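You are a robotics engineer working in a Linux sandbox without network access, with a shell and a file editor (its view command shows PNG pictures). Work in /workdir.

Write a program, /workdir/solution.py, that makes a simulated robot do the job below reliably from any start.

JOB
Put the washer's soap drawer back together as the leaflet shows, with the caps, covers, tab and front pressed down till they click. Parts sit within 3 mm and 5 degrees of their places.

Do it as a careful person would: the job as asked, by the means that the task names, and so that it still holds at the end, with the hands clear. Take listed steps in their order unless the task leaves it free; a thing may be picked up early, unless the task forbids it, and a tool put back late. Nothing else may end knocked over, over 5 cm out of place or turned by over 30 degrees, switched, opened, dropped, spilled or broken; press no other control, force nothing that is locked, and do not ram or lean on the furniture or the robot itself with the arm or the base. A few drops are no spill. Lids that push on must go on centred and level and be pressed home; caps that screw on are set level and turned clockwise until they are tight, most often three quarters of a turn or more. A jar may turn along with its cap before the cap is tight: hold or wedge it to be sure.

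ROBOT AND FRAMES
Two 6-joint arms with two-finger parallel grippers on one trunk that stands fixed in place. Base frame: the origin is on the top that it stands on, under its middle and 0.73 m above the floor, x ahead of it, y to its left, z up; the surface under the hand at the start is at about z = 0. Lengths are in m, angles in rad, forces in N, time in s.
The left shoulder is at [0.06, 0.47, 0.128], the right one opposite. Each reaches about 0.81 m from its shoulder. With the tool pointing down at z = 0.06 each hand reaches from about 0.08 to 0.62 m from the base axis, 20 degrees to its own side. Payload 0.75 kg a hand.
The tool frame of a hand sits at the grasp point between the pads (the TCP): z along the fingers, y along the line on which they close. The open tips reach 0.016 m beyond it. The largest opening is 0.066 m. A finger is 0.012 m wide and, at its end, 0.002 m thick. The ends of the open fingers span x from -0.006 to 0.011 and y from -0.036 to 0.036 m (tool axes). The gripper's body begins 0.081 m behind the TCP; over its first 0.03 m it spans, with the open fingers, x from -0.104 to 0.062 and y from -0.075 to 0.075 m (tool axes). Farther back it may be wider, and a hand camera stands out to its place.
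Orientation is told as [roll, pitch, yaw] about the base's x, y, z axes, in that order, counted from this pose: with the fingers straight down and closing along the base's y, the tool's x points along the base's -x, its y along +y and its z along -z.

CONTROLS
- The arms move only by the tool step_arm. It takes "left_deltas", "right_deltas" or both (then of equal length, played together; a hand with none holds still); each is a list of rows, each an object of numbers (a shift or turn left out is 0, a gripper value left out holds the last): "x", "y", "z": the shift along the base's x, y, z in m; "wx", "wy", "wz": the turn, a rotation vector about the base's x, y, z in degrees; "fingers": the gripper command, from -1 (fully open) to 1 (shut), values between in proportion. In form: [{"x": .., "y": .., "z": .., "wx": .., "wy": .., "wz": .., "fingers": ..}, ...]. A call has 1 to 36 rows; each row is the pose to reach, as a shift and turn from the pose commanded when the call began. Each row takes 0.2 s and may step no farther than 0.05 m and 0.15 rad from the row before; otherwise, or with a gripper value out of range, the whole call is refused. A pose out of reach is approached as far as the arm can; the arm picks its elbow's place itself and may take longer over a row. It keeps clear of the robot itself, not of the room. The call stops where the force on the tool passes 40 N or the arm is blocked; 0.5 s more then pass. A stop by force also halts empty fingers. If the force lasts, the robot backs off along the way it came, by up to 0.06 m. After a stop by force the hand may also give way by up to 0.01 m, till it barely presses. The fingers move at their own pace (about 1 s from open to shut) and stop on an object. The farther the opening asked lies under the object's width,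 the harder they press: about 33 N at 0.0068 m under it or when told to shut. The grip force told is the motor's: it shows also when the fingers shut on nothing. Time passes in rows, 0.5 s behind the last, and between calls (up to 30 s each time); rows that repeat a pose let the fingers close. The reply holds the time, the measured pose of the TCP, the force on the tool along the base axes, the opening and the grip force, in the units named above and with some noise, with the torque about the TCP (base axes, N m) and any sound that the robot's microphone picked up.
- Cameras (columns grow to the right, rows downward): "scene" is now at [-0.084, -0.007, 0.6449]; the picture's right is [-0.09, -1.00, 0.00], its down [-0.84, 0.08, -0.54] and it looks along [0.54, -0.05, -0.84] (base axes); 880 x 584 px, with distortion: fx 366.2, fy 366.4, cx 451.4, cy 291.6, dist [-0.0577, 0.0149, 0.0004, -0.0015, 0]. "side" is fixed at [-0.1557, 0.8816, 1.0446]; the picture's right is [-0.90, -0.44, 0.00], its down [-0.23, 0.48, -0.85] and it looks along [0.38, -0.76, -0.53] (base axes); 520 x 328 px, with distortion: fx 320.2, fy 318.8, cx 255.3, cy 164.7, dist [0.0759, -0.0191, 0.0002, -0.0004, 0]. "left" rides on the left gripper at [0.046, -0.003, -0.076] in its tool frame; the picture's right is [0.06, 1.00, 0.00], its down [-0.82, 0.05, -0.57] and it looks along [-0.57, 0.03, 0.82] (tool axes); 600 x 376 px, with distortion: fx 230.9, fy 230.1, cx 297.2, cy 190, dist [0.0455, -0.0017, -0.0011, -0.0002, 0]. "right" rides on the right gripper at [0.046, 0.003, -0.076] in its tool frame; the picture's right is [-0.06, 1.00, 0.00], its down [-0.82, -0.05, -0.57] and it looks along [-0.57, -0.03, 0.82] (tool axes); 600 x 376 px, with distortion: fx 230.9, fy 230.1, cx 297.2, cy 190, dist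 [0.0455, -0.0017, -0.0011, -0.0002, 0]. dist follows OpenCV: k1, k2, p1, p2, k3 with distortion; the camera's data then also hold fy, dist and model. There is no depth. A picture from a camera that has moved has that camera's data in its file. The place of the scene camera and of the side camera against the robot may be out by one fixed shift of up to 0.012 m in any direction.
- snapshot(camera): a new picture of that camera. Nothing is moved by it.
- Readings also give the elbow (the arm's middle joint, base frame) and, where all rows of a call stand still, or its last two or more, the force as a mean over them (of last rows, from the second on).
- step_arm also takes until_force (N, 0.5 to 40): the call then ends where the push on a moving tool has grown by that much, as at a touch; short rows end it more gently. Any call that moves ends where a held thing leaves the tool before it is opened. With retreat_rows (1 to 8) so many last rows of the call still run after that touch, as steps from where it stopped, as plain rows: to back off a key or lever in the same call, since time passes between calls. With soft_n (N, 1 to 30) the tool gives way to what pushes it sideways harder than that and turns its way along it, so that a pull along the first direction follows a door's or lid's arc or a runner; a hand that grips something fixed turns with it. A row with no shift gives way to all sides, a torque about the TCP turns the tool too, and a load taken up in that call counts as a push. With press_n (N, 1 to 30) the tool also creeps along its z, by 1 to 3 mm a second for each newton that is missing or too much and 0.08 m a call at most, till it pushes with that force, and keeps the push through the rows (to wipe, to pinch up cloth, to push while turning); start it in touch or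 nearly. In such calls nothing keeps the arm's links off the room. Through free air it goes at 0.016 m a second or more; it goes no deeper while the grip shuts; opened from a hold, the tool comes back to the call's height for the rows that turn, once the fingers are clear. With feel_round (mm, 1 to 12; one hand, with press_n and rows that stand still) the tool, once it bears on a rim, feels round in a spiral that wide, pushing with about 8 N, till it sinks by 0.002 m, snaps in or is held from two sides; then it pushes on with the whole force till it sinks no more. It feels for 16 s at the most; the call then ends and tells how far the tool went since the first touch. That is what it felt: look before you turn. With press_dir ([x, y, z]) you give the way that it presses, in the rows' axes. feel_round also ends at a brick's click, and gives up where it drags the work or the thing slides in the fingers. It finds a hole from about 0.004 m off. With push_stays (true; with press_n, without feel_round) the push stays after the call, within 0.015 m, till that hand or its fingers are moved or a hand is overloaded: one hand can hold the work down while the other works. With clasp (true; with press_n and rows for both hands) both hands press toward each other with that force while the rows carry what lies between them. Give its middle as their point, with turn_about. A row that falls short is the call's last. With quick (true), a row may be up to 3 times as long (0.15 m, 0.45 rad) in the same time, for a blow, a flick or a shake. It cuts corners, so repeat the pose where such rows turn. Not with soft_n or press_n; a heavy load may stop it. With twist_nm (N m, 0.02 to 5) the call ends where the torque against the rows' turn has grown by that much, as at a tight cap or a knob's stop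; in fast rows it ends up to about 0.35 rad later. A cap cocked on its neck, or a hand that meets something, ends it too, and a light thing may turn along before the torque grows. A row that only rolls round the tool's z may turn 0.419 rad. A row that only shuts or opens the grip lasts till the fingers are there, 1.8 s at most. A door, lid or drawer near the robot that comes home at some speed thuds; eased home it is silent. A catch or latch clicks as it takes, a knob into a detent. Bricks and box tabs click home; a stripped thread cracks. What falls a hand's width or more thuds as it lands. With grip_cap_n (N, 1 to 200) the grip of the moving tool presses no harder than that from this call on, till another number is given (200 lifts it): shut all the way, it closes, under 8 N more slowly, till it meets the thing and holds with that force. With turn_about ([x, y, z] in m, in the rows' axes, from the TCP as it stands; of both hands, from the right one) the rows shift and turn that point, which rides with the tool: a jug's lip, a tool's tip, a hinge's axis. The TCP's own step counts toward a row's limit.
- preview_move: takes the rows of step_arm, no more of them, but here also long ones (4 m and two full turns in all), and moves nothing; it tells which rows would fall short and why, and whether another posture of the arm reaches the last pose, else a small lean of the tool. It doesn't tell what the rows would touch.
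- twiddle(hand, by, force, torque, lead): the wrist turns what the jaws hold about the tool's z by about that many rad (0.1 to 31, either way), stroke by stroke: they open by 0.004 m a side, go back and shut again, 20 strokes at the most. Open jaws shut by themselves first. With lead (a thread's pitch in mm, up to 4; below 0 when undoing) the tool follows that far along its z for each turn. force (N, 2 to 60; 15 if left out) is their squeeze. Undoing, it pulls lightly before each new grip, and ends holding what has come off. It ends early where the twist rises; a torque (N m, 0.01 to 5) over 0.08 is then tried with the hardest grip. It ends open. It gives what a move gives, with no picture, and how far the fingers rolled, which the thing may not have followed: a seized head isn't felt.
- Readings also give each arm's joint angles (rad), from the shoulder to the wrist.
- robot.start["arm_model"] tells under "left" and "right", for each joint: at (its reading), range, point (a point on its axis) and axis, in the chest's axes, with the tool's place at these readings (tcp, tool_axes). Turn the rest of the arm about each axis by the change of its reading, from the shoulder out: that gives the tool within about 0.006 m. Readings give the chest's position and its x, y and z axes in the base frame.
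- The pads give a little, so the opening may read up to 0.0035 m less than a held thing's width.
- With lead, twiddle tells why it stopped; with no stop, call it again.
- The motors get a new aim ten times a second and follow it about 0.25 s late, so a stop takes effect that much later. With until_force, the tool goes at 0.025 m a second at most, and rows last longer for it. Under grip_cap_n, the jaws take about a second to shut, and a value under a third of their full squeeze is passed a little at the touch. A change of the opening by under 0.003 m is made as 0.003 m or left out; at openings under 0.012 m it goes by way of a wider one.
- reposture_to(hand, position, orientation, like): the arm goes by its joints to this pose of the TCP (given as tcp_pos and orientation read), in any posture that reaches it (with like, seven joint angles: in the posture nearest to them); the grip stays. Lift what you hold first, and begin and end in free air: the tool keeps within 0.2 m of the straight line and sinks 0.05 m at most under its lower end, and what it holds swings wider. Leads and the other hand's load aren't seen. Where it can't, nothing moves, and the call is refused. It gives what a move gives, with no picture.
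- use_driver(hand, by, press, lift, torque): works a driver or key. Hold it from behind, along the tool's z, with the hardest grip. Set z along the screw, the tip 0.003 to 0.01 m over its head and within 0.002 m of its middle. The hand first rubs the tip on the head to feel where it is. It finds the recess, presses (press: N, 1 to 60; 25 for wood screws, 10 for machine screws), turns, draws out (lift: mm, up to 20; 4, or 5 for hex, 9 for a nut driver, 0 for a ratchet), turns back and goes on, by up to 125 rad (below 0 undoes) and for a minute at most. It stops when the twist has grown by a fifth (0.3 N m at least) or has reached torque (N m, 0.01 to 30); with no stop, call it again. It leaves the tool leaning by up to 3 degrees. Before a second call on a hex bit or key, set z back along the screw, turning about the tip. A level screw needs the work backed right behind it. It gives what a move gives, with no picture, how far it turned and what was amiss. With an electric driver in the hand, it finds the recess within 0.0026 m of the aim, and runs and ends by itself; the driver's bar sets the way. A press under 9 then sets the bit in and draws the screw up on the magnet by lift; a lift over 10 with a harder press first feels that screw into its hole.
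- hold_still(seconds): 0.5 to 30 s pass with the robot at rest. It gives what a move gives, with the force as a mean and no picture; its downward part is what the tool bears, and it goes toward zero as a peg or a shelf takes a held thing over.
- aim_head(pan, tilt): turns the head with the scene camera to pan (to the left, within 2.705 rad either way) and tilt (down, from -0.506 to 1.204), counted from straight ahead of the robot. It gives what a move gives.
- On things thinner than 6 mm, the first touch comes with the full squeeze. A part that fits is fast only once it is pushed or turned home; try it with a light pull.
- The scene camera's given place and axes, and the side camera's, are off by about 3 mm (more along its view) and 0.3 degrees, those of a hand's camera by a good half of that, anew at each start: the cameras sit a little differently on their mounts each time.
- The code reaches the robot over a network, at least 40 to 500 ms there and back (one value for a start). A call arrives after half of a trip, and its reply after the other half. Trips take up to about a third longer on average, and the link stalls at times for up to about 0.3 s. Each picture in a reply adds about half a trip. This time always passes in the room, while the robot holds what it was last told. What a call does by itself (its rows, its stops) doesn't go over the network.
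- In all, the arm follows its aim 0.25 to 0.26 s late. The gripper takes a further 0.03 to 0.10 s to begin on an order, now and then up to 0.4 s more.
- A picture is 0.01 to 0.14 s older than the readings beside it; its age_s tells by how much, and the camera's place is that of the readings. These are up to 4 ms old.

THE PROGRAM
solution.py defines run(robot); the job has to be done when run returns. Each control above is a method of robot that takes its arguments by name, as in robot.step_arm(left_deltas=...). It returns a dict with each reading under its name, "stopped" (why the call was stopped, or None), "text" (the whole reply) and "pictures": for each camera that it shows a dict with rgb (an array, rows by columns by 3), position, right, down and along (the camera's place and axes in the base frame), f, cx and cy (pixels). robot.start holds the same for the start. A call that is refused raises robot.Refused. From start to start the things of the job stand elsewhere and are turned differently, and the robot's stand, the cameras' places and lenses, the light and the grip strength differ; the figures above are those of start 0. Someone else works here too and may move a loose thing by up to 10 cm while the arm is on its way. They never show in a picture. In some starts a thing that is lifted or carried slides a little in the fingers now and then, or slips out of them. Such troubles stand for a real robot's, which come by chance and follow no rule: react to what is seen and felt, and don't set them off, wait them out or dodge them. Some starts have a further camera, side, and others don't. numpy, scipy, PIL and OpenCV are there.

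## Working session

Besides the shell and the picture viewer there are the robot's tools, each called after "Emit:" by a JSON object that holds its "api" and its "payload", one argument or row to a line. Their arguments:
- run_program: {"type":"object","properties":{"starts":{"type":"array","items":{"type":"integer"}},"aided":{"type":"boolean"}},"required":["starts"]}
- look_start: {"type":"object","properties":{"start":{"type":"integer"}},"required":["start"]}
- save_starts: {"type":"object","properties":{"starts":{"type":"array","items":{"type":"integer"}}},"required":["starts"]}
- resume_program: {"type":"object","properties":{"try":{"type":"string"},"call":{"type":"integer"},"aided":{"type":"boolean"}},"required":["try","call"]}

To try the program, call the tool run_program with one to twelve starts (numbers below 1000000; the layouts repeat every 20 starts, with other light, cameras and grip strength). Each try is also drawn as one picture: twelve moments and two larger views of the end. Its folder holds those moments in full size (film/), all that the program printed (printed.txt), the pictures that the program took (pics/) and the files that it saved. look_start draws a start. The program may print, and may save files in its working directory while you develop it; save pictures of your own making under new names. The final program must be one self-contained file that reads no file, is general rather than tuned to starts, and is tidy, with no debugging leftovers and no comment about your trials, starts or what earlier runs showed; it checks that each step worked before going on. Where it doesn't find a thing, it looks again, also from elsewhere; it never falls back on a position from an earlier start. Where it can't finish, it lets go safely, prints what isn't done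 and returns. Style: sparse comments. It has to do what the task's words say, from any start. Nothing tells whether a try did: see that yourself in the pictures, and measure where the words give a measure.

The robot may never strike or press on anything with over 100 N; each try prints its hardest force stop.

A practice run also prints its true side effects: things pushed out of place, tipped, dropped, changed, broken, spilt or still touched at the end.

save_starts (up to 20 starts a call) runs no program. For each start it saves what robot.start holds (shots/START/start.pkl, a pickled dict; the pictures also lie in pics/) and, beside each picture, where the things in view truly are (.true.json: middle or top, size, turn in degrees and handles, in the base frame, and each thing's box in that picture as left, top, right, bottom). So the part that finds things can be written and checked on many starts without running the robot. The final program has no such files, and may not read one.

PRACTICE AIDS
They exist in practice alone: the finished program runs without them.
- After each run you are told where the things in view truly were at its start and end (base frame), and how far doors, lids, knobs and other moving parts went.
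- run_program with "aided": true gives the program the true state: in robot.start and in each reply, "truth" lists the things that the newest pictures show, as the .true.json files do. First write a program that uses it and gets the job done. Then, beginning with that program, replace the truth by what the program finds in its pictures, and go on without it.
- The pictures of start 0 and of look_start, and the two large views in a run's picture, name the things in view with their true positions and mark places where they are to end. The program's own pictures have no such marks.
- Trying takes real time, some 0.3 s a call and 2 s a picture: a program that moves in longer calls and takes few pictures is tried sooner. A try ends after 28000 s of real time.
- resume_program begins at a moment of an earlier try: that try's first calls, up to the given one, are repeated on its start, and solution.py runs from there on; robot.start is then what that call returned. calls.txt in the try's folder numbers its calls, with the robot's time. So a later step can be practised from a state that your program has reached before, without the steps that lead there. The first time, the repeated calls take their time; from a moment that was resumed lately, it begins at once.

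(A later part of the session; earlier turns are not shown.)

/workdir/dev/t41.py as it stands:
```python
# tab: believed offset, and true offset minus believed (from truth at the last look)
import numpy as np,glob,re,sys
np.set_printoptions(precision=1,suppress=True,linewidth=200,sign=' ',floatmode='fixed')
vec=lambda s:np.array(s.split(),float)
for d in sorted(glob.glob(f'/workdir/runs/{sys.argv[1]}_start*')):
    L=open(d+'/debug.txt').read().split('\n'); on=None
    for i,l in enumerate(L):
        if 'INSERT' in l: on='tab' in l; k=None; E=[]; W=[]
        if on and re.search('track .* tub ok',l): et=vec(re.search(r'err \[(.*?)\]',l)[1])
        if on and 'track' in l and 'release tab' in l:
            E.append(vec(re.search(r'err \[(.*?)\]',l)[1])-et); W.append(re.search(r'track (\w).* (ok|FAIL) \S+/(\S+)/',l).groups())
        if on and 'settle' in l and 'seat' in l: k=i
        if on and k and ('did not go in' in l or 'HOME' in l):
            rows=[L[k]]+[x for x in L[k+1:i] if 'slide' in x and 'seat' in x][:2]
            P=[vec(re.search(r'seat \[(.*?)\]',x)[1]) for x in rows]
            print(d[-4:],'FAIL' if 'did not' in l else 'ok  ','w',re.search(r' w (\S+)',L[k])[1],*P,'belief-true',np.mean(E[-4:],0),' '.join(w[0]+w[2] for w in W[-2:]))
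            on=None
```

Emit:
{"api": "run_program", "payload": {
  "starts": [1081,1083,1086,1088,1089,1090,1091,1093,1095,1099],
  "aided": true
}}

```text
start 1081: the program ran to its end; ended at 995 s after 517 calls; force stops 0; side effects: none; picture: runs/022_start1081/film.png
truly, at the start (base frame, m): soap drawer tub middle [0.375, -0.065, 0.029], turned -90.0 degrees; flow gate middle [0.395, -0.368, 0.044], turned -81.0 degrees; flow gate middle [0.348, -0.375, 0.044], turned -81.0 degrees; liquid soap cup middle [0.31, -0.265, 0.045], turned -81.0 degrees; long siphon cap middle [0.292, 0.245, 0.029], turned -90.0 degrees; bleach cover middle [0.405, 0.233, 0.021], turned -90.0 degrees; long siphon cap middle [0.292, 0.185, 0.029], turned -90.0 degrees; softener cover middle [0.405, 0.137, 0.021], turned -90.0 degrees; short siphon cap middle [0.292, 0.125, 0.026], turned -90.0 degrees; release tab middle [0.291, -0.384, 0.024], turned -81.0 degrees; drawer front panel middle [0.447, -0.305, 0.049], turned -81.0 degrees; ribbed drying mat middle [0.364, -0.317, 0.012], turned -81.0 degrees; soap drawer leaflet middle [0.618, -0.099, 0.133], turned -93.0 degrees; small drying mat middle [0.37, 0.185, 0.004], turned -90.0 degrees
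truly, at the end (base frame, m): soap drawer tub middle [0.379, -0.072, 0.029], turned -90.0 degrees; flow gate middle [0.46, -0.133, 0.04], turned -90.0 degrees; flow gate middle [0.438, -0.011, 0.04], turned -90.0 degrees; liquid soap cup middle [0.327, -0.012, 0.041], turned -90.0 degrees; long siphon cap middle [0.35, -0.072, 0.027], turned -143.0 degrees; bleach cover middle [0.327, -0.072, 0.064], turned -90.0 degrees; long siphon cap middle [0.38, -0.132, 0.027], turned -144.0 degrees; softener cover middle [0.342, -0.132, 0.064], turned -90.0 degrees; short siphon cap middle [0.315, -0.012, 0.028], turned -82.0 degrees; release tab middle [0.447, -0.072, 0.055], turned -90.0 degrees; drawer front panel middle [0.259, -0.071, 0.043], turned -90.0 degrees; ribbed drying mat middle [0.344, -0.323, 0.012], turned -84.0 degrees; small drying mat middle [0.37, 0.185, 0.004], turned -90.0 degrees
The soap drawer is together.

start 1083: the program ran to its end; ended at 1103 s after 543 calls; force stops 0; side effects: none; picture: runs/022_start1083/film.png
truly, at the start (base frame, m): soap drawer tub middle [0.375, -0.065, 0.029], turned -90.0 degrees; flow gate middle [0.394, -0.38, 0.044], turned -91.0 degrees; flow gate middle [0.347, -0.379, 0.044], turned -91.0 degrees; liquid soap cup middle [0.327, -0.264, 0.045], turned -91.0 degrees; long siphon cap middle [0.287, 0.238, 0.029], turned -88.0 degrees; bleach cover middle [0.4, 0.231, 0.021], turned -88.0 degrees; long siphon cap middle [0.289, 0.178, 0.029], turned -88.0 degrees; softener cover middle [0.404, 0.135, 0.021], turned -88.0 degrees; short siphon cap middle [0.292, 0.118, 0.026], turned -88.0 degrees; release tab middle [0.289, -0.379, 0.024], turned -91.0 degrees; drawer front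 panel middle [0.456, -0.325, 0.049], turned -91.0 degrees; small drying mat middle [0.367, 0.181, 0.004], turned -88.0 degrees; ribbed drying mat middle [0.371, -0.325, 0.012], turned -91.0 degrees; soap drawer leaflet middle [0.629, -0.081, 0.133], turned -93.0 degrees
truly, at the end (base frame, m): soap drawer tub middle [0.378, -0.07, 0.029], turned -90.0 degrees; flow gate middle [0.46, -0.13, 0.04], turned -89.0 degrees; flow gate middle [0.436, -0.009, 0.04], turned -90.0 degrees; liquid soap cup middle [0.326, -0.011, 0.041], turned -90.0 degrees; long siphon cap middle [0.349, -0.07, 0.027], turned -131.0 degrees; bleach cover middle [0.326, -0.071, 0.064], turned -90.0 degrees; long siphon cap middle [0.38, -0.131, 0.027], turned -170.0 degrees; softener cover middle [0.342, -0.131, 0.064], turned -90.0 degrees; short siphon cap middle [0.314, -0.011, 0.028], turned -81.0 degrees; release tab middle [0.446, -0.07, 0.055], turned -89.0 degrees; drawer front panel middle [0.258, -0.071, 0.043], turned -89.0 degrees; ribbed drying mat middle [0.358, -0.328, 0.012], turned -92.0 degrees; small drying mat middle [0.367, 0.181, 0.004], turned -88.0 degrees
The soap drawer is together.

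start 1086: the program ran to its end; ended at 1012 s after 531 calls; force stops 0; side effects: none; picture: runs/022_start1086/film.png
truly, at the start (base frame, m): soap drawer tub middle [0.375, -0.065, 0.029], turned -90.0 degrees; flow gate middle [0.398, -0.375, 0.044], turned -86.0 degrees; flow gate middle [0.351, -0.378, 0.044], turned -86.0 degrees; liquid soap cup middle [0.323, -0.265, 0.045], turned -86.0 degrees; long siphon cap middle [0.29, 0.241, 0.029], turned -92.0 degrees; bleach cover middle [0.402, 0.226, 0.021], turned -92.0 degrees; long siphon cap middle [0.288, 0.181, 0.029], turned -92.0 degrees; softener cover middle [0.4, 0.13, 0.021], turned -92.0 degrees; short siphon cap middle [0.286, 0.121, 0.026], turned -92.0 degrees; release tab middle [0.293, -0.382, 0.024], turned -86.0 degrees; drawer front panel middle [0.456, -0.316, 0.049], turned -86.0 degrees; small drying mat middle [0.366, 0.179, 0.004], turned -92.0 degrees; ribbed drying mat middle [0.371, -0.322, 0.012], turned -86.0 degrees; soap drawer leaflet middle [0.636, -0.083, 0.133], turned -91.0 degrees
truly, at the end (base frame, m): soap drawer tub middle [0.38, -0.072, 0.029], turned -91.0 degrees; flow gate middle [0.439, -0.012, 0.04], turned -91.0 degrees; flow gate middle [0.46, -0.133, 0.04], turned -91.0 degrees; liquid soap cup middle [0.328, -0.012, 0.041], turned -91.0 degrees; long siphon cap middle [0.38, -0.133, 0.027], turned -155.0 degrees; bleach cover middle [0.328, -0.072, 0.064], turned -91.0 degrees; long siphon cap middle [0.351, -0.072, 0.027], turned -148.0 degrees; softener cover middle [0.342, -0.132, 0.064], turned -91.0 degrees; short siphon cap middle [0.316, -0.012, 0.028], turned -86.0 degrees; release tab middle [0.448, -0.073,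 0.055], turned -90.0 degrees; drawer front panel middle [0.26, -0.071, 0.043], turned -91.0 degrees; ribbed drying mat middle [0.351, -0.325, 0.012], turned -89.0 degrees; small drying mat middle [0.366, 0.179, 0.004], turned -92.0 degrees
The soap drawer is together.

start 1088: the program ran to its end; ended at 1174 s after 621 calls; force stops 0; side effects: none; picture: runs/022_start1088/film.png
truly, at the start (base frame, m): soap drawer tub middle [0.375, -0.065, 0.029], turned -90.0 degrees; flow gate middle [0.393, -0.38, 0.044], turned -90.0 degrees; flow gate middle [0.346, -0.38, 0.044], turned -90.0 degrees; liquid soap cup middle [0.325, -0.265, 0.045], turned -90.0 degrees; long siphon cap middle [0.292, 0.245, 0.029], turned -90.0 degrees; bleach cover middle [0.405, 0.233, 0.021], turned -90.0 degrees; long siphon cap middle [0.292, 0.185, 0.029], turned -90.0 degrees; softener cover middle [0.405, 0.137, 0.021], turned -90.0 degrees; short siphon cap middle [0.292, 0.125, 0.026], turned -90.0 degrees; release tab middle [0.288, -0.38, 0.024], turned -90.0 degrees; drawer front panel middle [0.519, -0.277, 0.036], turned 105.0 degrees; small drying mat middle [0.37, 0.185, 0.004], turned -90.0 degrees; ribbed drying mat middle [0.37, -0.325, 0.012], turned -90.0 degrees; soap drawer leaflet middle [0.636, -0.065, 0.133], turned -90.0 degrees
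truly, at the end (base frame, m): soap drawer tub middle [0.376, -0.066, 0.029], turned -91.0 degrees; flow gate middle [0.456, -0.127, 0.04], turned -91.0 degrees; flow gate middle [0.435, -0.006, 0.04], turned -90.0 degrees; liquid soap cup middle [0.325, -0.006, 0.041], turned -91.0 degrees; long siphon cap middle [0.377, -0.126, 0.027], turned -158.0 degrees; bleach cover middle [0.324, -0.065, 0.064], turned -91.0 degrees; long siphon cap middle [0.347, -0.066, 0.027], turned -128.0 degrees; softener cover middle [0.339, -0.126, 0.064], turned -91.0 degrees; short siphon cap middle [0.313, -0.005, 0.028], turned -86.0 degrees; release tab middle [0.444, -0.067, 0.055], turned -90.0 degrees; drawer front panel middle [0.256, -0.065, 0.043], turned -90.0 degrees; ribbed drying mat middle [0.355, -0.33, 0.012], turned -91.0 degrees; small drying mat middle [0.37, 0.185, 0.004], turned -90.0 degrees
The soap drawer is together.

start 1089: the program ran to its end; ended at 1043 s after 526 calls; force stops 0; side effects: none; picture: runs/022_start1089/film.png
truly, at the start (base frame, m): soap drawer tub middle [0.375, -0.065, 0.029], turned -90.0 degrees; flow gate middle [0.393, -0.38, 0.044], turned -90.0 degrees; flow gate middle [0.346, -0.38, 0.044], turned -90.0 degrees; liquid soap cup middle [0.325, -0.265, 0.045], turned -90.0 degrees; long siphon cap middle [0.286, 0.239, 0.029], turned -90.0 degrees; bleach cover middle [0.399, 0.226, 0.021], turned -90.0 degrees; long siphon cap middle [0.286, 0.179, 0.029], turned -90.0 degrees; softener cover middle [0.399, 0.13, 0.021], turned -90.0 degrees; short siphon cap middle [0.285, 0.119, 0.026], turned -90.0 degrees; release tab middle [0.288, -0.38, 0.024], turned -90.0 degrees; drawer front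 panel middle [0.454, -0.325, 0.049], turned -90.0 degrees; small drying mat middle [0.364, 0.178, 0.004], turned -90.0 degrees; ribbed drying mat middle [0.37, -0.325, 0.012], turned -90.0 degrees; soap drawer leaflet middle [0.617, -0.008, 0.133], turned -91.0 degrees
truly, at the end (base frame, m): soap drawer tub middle [0.377, -0.071, 0.029], turned -91.0 degrees; flow gate middle [0.436, -0.011, 0.04], turned -91.0 degrees; flow gate middle [0.458, -0.131, 0.04], turned -91.0 degrees; liquid soap cup middle [0.326, -0.01, 0.041], turned -91.0 degrees; long siphon cap middle [0.378, -0.131, 0.027], turned -158.0 degrees; bleach cover middle [0.325, -0.07, 0.064], turned -91.0 degrees; long siphon cap middle [0.348, -0.07, 0.027], turned -128.0 degrees; softener cover middle [0.34, -0.13, 0.064], turned -91.0 degrees; short siphon cap middle [0.314, -0.01, 0.028], turned -96.0 degrees; release tab middle [0.445, -0.071, 0.055], turned -91.0 degrees; drawer front panel middle [0.257, -0.069, 0.043], turned -90.0 degrees; ribbed drying mat middle [0.353, -0.33, 0.012], turned -91.0 degrees; small drying mat middle [0.364, 0.178, 0.004], turned -90.0 degrees
The soap drawer is together.

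start 1090: the program ran to its end; ended at 978 s after 533 calls; force stops 0; side effects: none; picture: runs/022_start1090/film.png
truly, at the start (base frame, m): soap drawer tub middle [0.375, -0.065, 0.029], turned -90.0 degrees; flow gate middle [0.396, -0.382, 0.044], turned -89.0 degrees; flow gate middle [0.349, -0.383, 0.044], turned -89.0 degrees; liquid soap cup middle [0.322, -0.269, 0.045], turned -89.0 degrees; long siphon cap middle [0.292, 0.245, 0.029], turned -90.0 degrees; bleach cover middle [0.405, 0.233, 0.021], turned -90.0 degrees; long siphon cap middle [0.292, 0.185, 0.029], turned -90.0 degrees; softener cover middle [0.405, 0.137, 0.021], turned -90.0 degrees; short siphon cap middle [0.292, 0.125, 0.026], turned -90.0 degrees; release tab middle [0.287, -0.384, 0.024], turned -89.0 degrees; drawer front panel middle [0.452, -0.289, 0.049], turned -89.0 degrees; small drying mat middle [0.37, 0.185, 0.004], turned -90.0 degrees; ribbed drying mat middle [0.368, -0.328, 0.012], turned -89.0 degrees; soap drawer leaflet middle [0.609, -0.047, 0.133], turned -89.0 degrees
truly, at the end (base frame, m): soap drawer tub middle [0.374, -0.071, 0.029], turned -90.0 degrees; flow gate middle [0.432, -0.011, 0.04], turned -90.0 degrees; flow gate middle [0.455, -0.131, 0.04], turned -90.0 degrees; liquid soap cup middle [0.322, -0.011, 0.041], turned -90.0 degrees; long siphon cap middle [0.374, -0.131, 0.027], turned -157.0 degrees; bleach cover middle [0.322, -0.071, 0.064], turned -90.0 degrees; long siphon cap middle [0.345, -0.071, 0.027], turned -142.0 degrees; softener cover middle [0.336, -0.131, 0.064], turned -91.0 degrees; short siphon cap middle [0.31, -0.011, 0.028], turned -86.0 degrees; release tab middle [0.442, -0.072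, 0.055], turned -90.0 degrees; drawer front panel middle [0.254, -0.07, 0.043], turned -90.0 degrees; ribbed drying mat middle [0.351, -0.332, 0.012], turned -91.0 degrees; small drying mat middle [0.37, 0.185, 0.004], turned -90.0 degrees
The soap drawer is together.

start 1091: the program ran to its end; ended at 1014 s after 566 calls; force stops 0; side effects: none; picture: runs/022_start1091/film.png
truly, at the start (base frame, m): soap drawer tub middle [0.375, -0.065, 0.029], turned -90.0 degrees; flow gate middle [0.391, -0.367, 0.044], turned -86.0 degrees; flow gate middle [0.345, -0.371, 0.044], turned -86.0 degrees; liquid soap cup middle [0.315, -0.258, 0.045], turned -86.0 degrees; long siphon cap middle [0.292, 0.245, 0.029], turned -90.0 degrees; bleach cover middle [0.405, 0.233, 0.021], turned -90.0 degrees; long siphon cap middle [0.292, 0.185, 0.029], turned -90.0 degrees; softener cover middle [0.405, 0.137, 0.021], turned -90.0 degrees; short siphon cap middle [0.292, 0.125, 0.026], turned -90.0 degrees; release tab middle [0.287, -0.375, 0.024], turned -86.0 degrees; drawer front panel middle [0.449, -0.308, 0.049], turned -86.0 degrees; small drying mat middle [0.37, 0.185, 0.004], turned -90.0 degrees; ribbed drying mat middle [0.364, -0.314, 0.012], turned -86.0 degrees; soap drawer leaflet middle [0.625, -0.027, 0.133], turned -87.0 degrees
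truly, at the end (base frame, m): soap drawer tub middle [0.379, -0.073, 0.029], turned -90.0 degrees; flow gate middle [0.437, -0.012, 0.04], turned -90.0 degrees; flow gate middle [0.46, -0.133, 0.04], turned -90.0 degrees; liquid soap cup middle [0.326, -0.014, 0.041], turned -90.0 degrees; long siphon cap middle [0.35, -0.073, 0.027], turned -143.0 degrees; bleach cover middle [0.327, -0.073, 0.064], turned -90.0 degrees; long siphon cap middle [0.38, -0.133, 0.027], turned -156.0 degrees; softener cover middle [0.342, -0.134, 0.064], turned -90.0 degrees; short siphon cap middle [0.314, -0.014, 0.028], turned -85.0 degrees; release tab middle [0.447, -0.073, 0.055], turned -90.0 degrees; drawer front panel middle [0.259, -0.074, 0.043], turned -90.0 degrees; ribbed drying mat middle [0.348, -0.319, 0.012], turned -87.0 degrees; small drying mat middle [0.37, 0.185, 0.004], turned -90.0 degrees
The soap drawer is together.

start 1093: the program ran to its end; ended at 1045 s after 584 calls; force stops 0; side effects: none; picture: runs/022_start1093/film.png
truly, at the start (base frame, m): soap drawer tub middle [0.375, -0.065, 0.029], turned -90.0 degrees; flow gate middle [0.393, -0.38, 0.044], turned -90.0 degrees; flow gate middle [0.346, -0.38, 0.044], turned -90.0 degrees; liquid soap cup middle [0.325, -0.265, 0.045], turned -90.0 degrees; long siphon cap middle [0.285, 0.265, 0.018], turned -153.0 degrees; bleach cover middle [0.405, 0.233, 0.021], turned -90.0 degrees; long siphon cap middle [0.292, 0.185, 0.029], turned -90.0 degrees; softener cover middle [0.405, 0.137, 0.021], turned -90.0 degrees; short siphon cap middle [0.292, 0.125, 0.026], turned -90.0 degrees; release tab middle [0.288, -0.38, 0.024], turned -90.0 degrees; drawer front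 panel middle [0.454, -0.325, 0.049], turned -90.0 degrees; ribbed drying mat middle [0.37, -0.325, 0.012], turned -90.0 degrees; small drying mat middle [0.37, 0.185, 0.004], turned -90.0 degrees; soap drawer leaflet middle [0.62, -0.025, 0.133], turned -93.0 degrees
truly, at the end (base frame, m): soap drawer tub middle [0.375, -0.073, 0.029], turned -90.0 degrees; flow gate middle [0.456, -0.133, 0.04], turned -90.0 degrees; flow gate middle [0.433, -0.013, 0.04], turned -90.0 degrees; liquid soap cup middle [0.323, -0.013, 0.041], turned -90.0 degrees; long siphon cap middle [0.346, -0.073, 0.027], turned -38.0 degrees; bleach cover middle [0.323, -0.073, 0.064], turned -90.0 degrees; long siphon cap middle [0.376, -0.133, 0.027], turned -154.0 degrees; softener cover middle [0.338, -0.133, 0.064], turned -90.0 degrees; short siphon cap middle [0.311, -0.013, 0.028], turned -86.0 degrees; release tab middle [0.443, -0.073, 0.055], turned -89.0 degrees; drawer front panel middle [0.255, -0.073, 0.043], turned -90.0 degrees; ribbed drying mat middle [0.356, -0.327, 0.012], turned -91.0 degrees; small drying mat middle [0.37, 0.185, 0.004], turned -90.0 degrees
The soap drawer is together.

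start 1095: the program ran to its end; ended at 992 s after 528 calls; force stops 0; side effects: none; picture: runs/022_start1095/film.png
truly, at the start (base frame, m): soap drawer tub middle [0.375, -0.065, 0.029], turned -90.0 degrees; flow gate middle [0.396, -0.365, 0.044], turned -82.0 degrees; flow gate middle [0.35, -0.372, 0.044], turned -82.0 degrees; liquid soap cup middle [0.313, -0.261, 0.045], turned -82.0 degrees; long siphon cap middle [0.292, 0.245, 0.029], turned -90.0 degrees; bleach cover middle [0.405, 0.233, 0.021], turned -90.0 degrees; long siphon cap middle [0.292, 0.185, 0.029], turned -90.0 degrees; softener cover middle [0.405, 0.137, 0.021], turned -90.0 degrees; short siphon cap middle [0.292, 0.125, 0.026], turned -90.0 degrees; release tab middle [0.292, -0.38, 0.024], turned -82.0 degrees; drawer front panel middle [0.449, -0.302, 0.049], turned -82.0 degrees; small drying mat middle [0.37, 0.185, 0.004], turned -90.0 degrees; ribbed drying mat middle [0.365, -0.314, 0.012], turned -82.0 degrees; soap drawer leaflet middle [0.621, -0.068, 0.133], turned -92.0 degrees
truly, at the end (base frame, m): soap drawer tub middle [0.378, -0.066, 0.029], turned -91.0 degrees; flow gate middle [0.458, -0.128, 0.04], turned -91.0 degrees; flow gate middle [0.437, -0.006, 0.04], turned -91.0 degrees; liquid soap cup middle [0.327, -0.006, 0.041], turned -90.0 degrees; long siphon cap middle [0.349, -0.066, 0.027], turned -170.0 degrees; bleach cover middle [0.326, -0.066, 0.064], turned -90.0 degrees; long siphon cap middle [0.379, -0.126, 0.027], turned -156.0 degrees; softener cover middle [0.341, -0.126, 0.064], turned -91.0 degrees; short siphon cap middle [0.315, -0.006, 0.028], turned -85.0 degrees; release tab middle [0.446, -0.067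, 0.055], turned -91.0 degrees; drawer front panel middle [0.258, -0.065, 0.043], turned -91.0 degrees; ribbed drying mat middle [0.35, -0.318, 0.012], turned -84.0 degrees; small drying mat middle [0.37, 0.185, 0.004], turned -90.0 degrees
The soap drawer is together.

start 1099: the program ran to its end; ended at 1102 s after 579 calls; force stops 0; side effects: none; picture: runs/022_start1099/film.png
truly, at the start (base frame, m): soap drawer tub middle [0.375, -0.065, 0.029], turned -90.0 degrees; flow gate middle [0.393, -0.385, 0.044], turned -87.0 degrees; flow gate middle [0.346, -0.388, 0.044], turned -87.0 degrees; liquid soap cup middle [0.319, -0.274, 0.045], turned -87.0 degrees; long siphon cap middle [0.305, 0.238, 0.018], turned 35.0 degrees; bleach cover middle [0.405, 0.233, 0.021], turned -90.0 degrees; long siphon cap middle [0.292, 0.185, 0.029], turned -90.0 degrees; softener cover middle [0.405, 0.137, 0.021], turned -90.0 degrees; short siphon cap middle [0.292, 0.125, 0.026], turned -90.0 degrees; release tab middle [0.288, -0.391, 0.024], turned -87.0 degrees; drawer front panel middle [0.452, -0.327, 0.049], turned -87.0 degrees; small drying mat middle [0.37, 0.185, 0.004], turned -90.0 degrees; ribbed drying mat middle [0.367, -0.331, 0.012], turned -87.0 degrees; soap drawer leaflet middle [0.635, -0.037, 0.133], turned -92.0 degrees
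truly, at the end (base frame, m): soap drawer tub middle [0.376, -0.069, 0.029], turned -91.0 degrees; flow gate middle [0.456, -0.131, 0.04], turned 89.0 degrees; flow gate middle [0.436, -0.01, 0.04], turned -91.0 degrees; liquid soap cup middle [0.325, -0.008, 0.041], turned -91.0 degrees; long siphon cap middle [0.376, -0.13, 0.027], turned 157.0 degrees; bleach cover middle [0.324, -0.068, 0.064], turned -91.0 degrees; long siphon cap middle [0.347, -0.069, 0.027], turned -142.0 degrees; softener cover middle [0.338, -0.129, 0.064], turned -91.0 degrees; short siphon cap middle [0.313, -0.008, 0.028], turned -86.0 degrees; release tab middle [0.444, -0.07, 0.055], turned -91.0 degrees; drawer front panel middle [0.256, -0.067, 0.043], turned -91.0 degrees; ribbed drying mat middle [0.347, -0.337, 0.012], turned -89.0 degrees; small drying mat middle [0.37, 0.185, 0.004], turned -90.0 degrees
The soap drawer is together.
```

```bash
cd /workdir && grep -h TROUBLE runs/022_start*/debug.txt | sed 's/.*TROUBLE//' | sort | uniq -c; wc -l dev/src/*.py; cat dev/build.sh
```

```text
      1  the bleach cover has slid in the fingers
      1  the front panel did not go in
      1  the front panel has slid in the fingers
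      1  the front panel has slipped out
      2  the left gate has slid in the fingers
      1  the left hand was stopped on its way
      1  the liquid cup did not go in
      1  the release tab did not go in
      1  the release tab has slid in the fingers
      1  the right gate has slid in the fingers
      1  the right gate has slipped out
      1  the right hand was stopped on its way
      1  the softener cover did not go in
      1  the softener cover has slid in the fingers
  108 dev/src/1_geometry.py
  145 dev/src/2_shapes.py
  283 dev/src/3_pictures.py
  114 dev/src/4_things.py
  302 dev/src/5_arms.py
  320 dev/src/6_world.py
  190 dev/src/7_plans.py
  355 dev/src/8_job.py
 1817 total
#!/bin/bash
# build.sh [extra.py ...] : development build; build.sh final : the program alone
cd /workdir/dev
if [ "$1" = final ]; then cat src/[1-9]_*.py > ../solution.py; else cat src/[1-9]_*.py debug.py "$@" > ../solution.py; fi
python3 -m py_compile ../solution.py && wc -l ../solution.py
```

```bash
cd /workdir && OMP_NUM_THREADS=1 python3 dev/t41.py '022' 2>&1 | tail -40
```

```text
1081 ok   w 27.0 [-0.9 -0.3 17.6] [-0.5 -0.2 14.3] [-0.3 -0.2  6.1] belief-true [-0.0  0.4  0.4] l0.79 r1.00
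1083 ok   w 26.7 [-1.1 -1.3 17.2] [-0.7 -1.0 13.8] [-0.5 -0.5  7.4] belief-true [-0.0 -0.7  0.4] l0.90 r1.00
1086 ok   w 26.7 [-0.7 -0.6 16.7] [-0.8 -1.1 10.7] [-0.5 -0.7  7.8] belief-true [ 0.6  0.1  0.5] l0.84 r0.98
1088 ok   w 26.9 [-1.3 -0.8 15.8] [-1.4 -1.0 12.3] [-0.8 -0.8  4.1] belief-true [-0.1  0.7 -0.0] l0.95 r0.95
1089 ok   w 26.8 [-2.2 -2.6 13.2] [-1.6 -1.0 11.0] [-0.9 -0.4  7.4] belief-true [ 0.2  0.1  0.3] l0.82 r1.00
1090 FAIL w 26.9 [-0.6 -1.1 18.8] [-0.8 -1.4 13.8] [-0.8 -0.7  6.7] belief-true [ 0.3  1.0  0.4] l0.74 r1.00
1090 ok   w 26.9 [-0.9 -1.4 15.7] [-0.6 -1.4 12.8] [-0.5 -0.4  6.8] belief-true [-0.2  0.1  0.7] l0.79 r1.00
1091 ok   w 27.0 [-1.0 -1.3 15.6] [-0.5 -1.5 12.8] [-0.8 -0.4  6.2] belief-true [ 1.1  0.1  0.4] l0.92 r1.00
1093 ok   w 26.7 [-1.4 -1.5 15.6] [-0.8 -0.8 14.1] [-0.5  0.0  6.4] belief-true [-0.1 -0.1 -0.1] l0.76 r1.00
1095 ok   w 26.8 [-1.1 -1.5 16.0] [-0.7 -1.1 12.9] [-0.6 -0.9  5.3] belief-true [ 0.2 -0.2  0.2] l0.79 r1.00
1099 ok   w 26.7 [-1.2 -0.4 20.9] [-1.1 -0.4 17.7] [-0.9  0.1 10.4] belief-true [-0.2  0.1 -0.1] l0.97 r0.98
```

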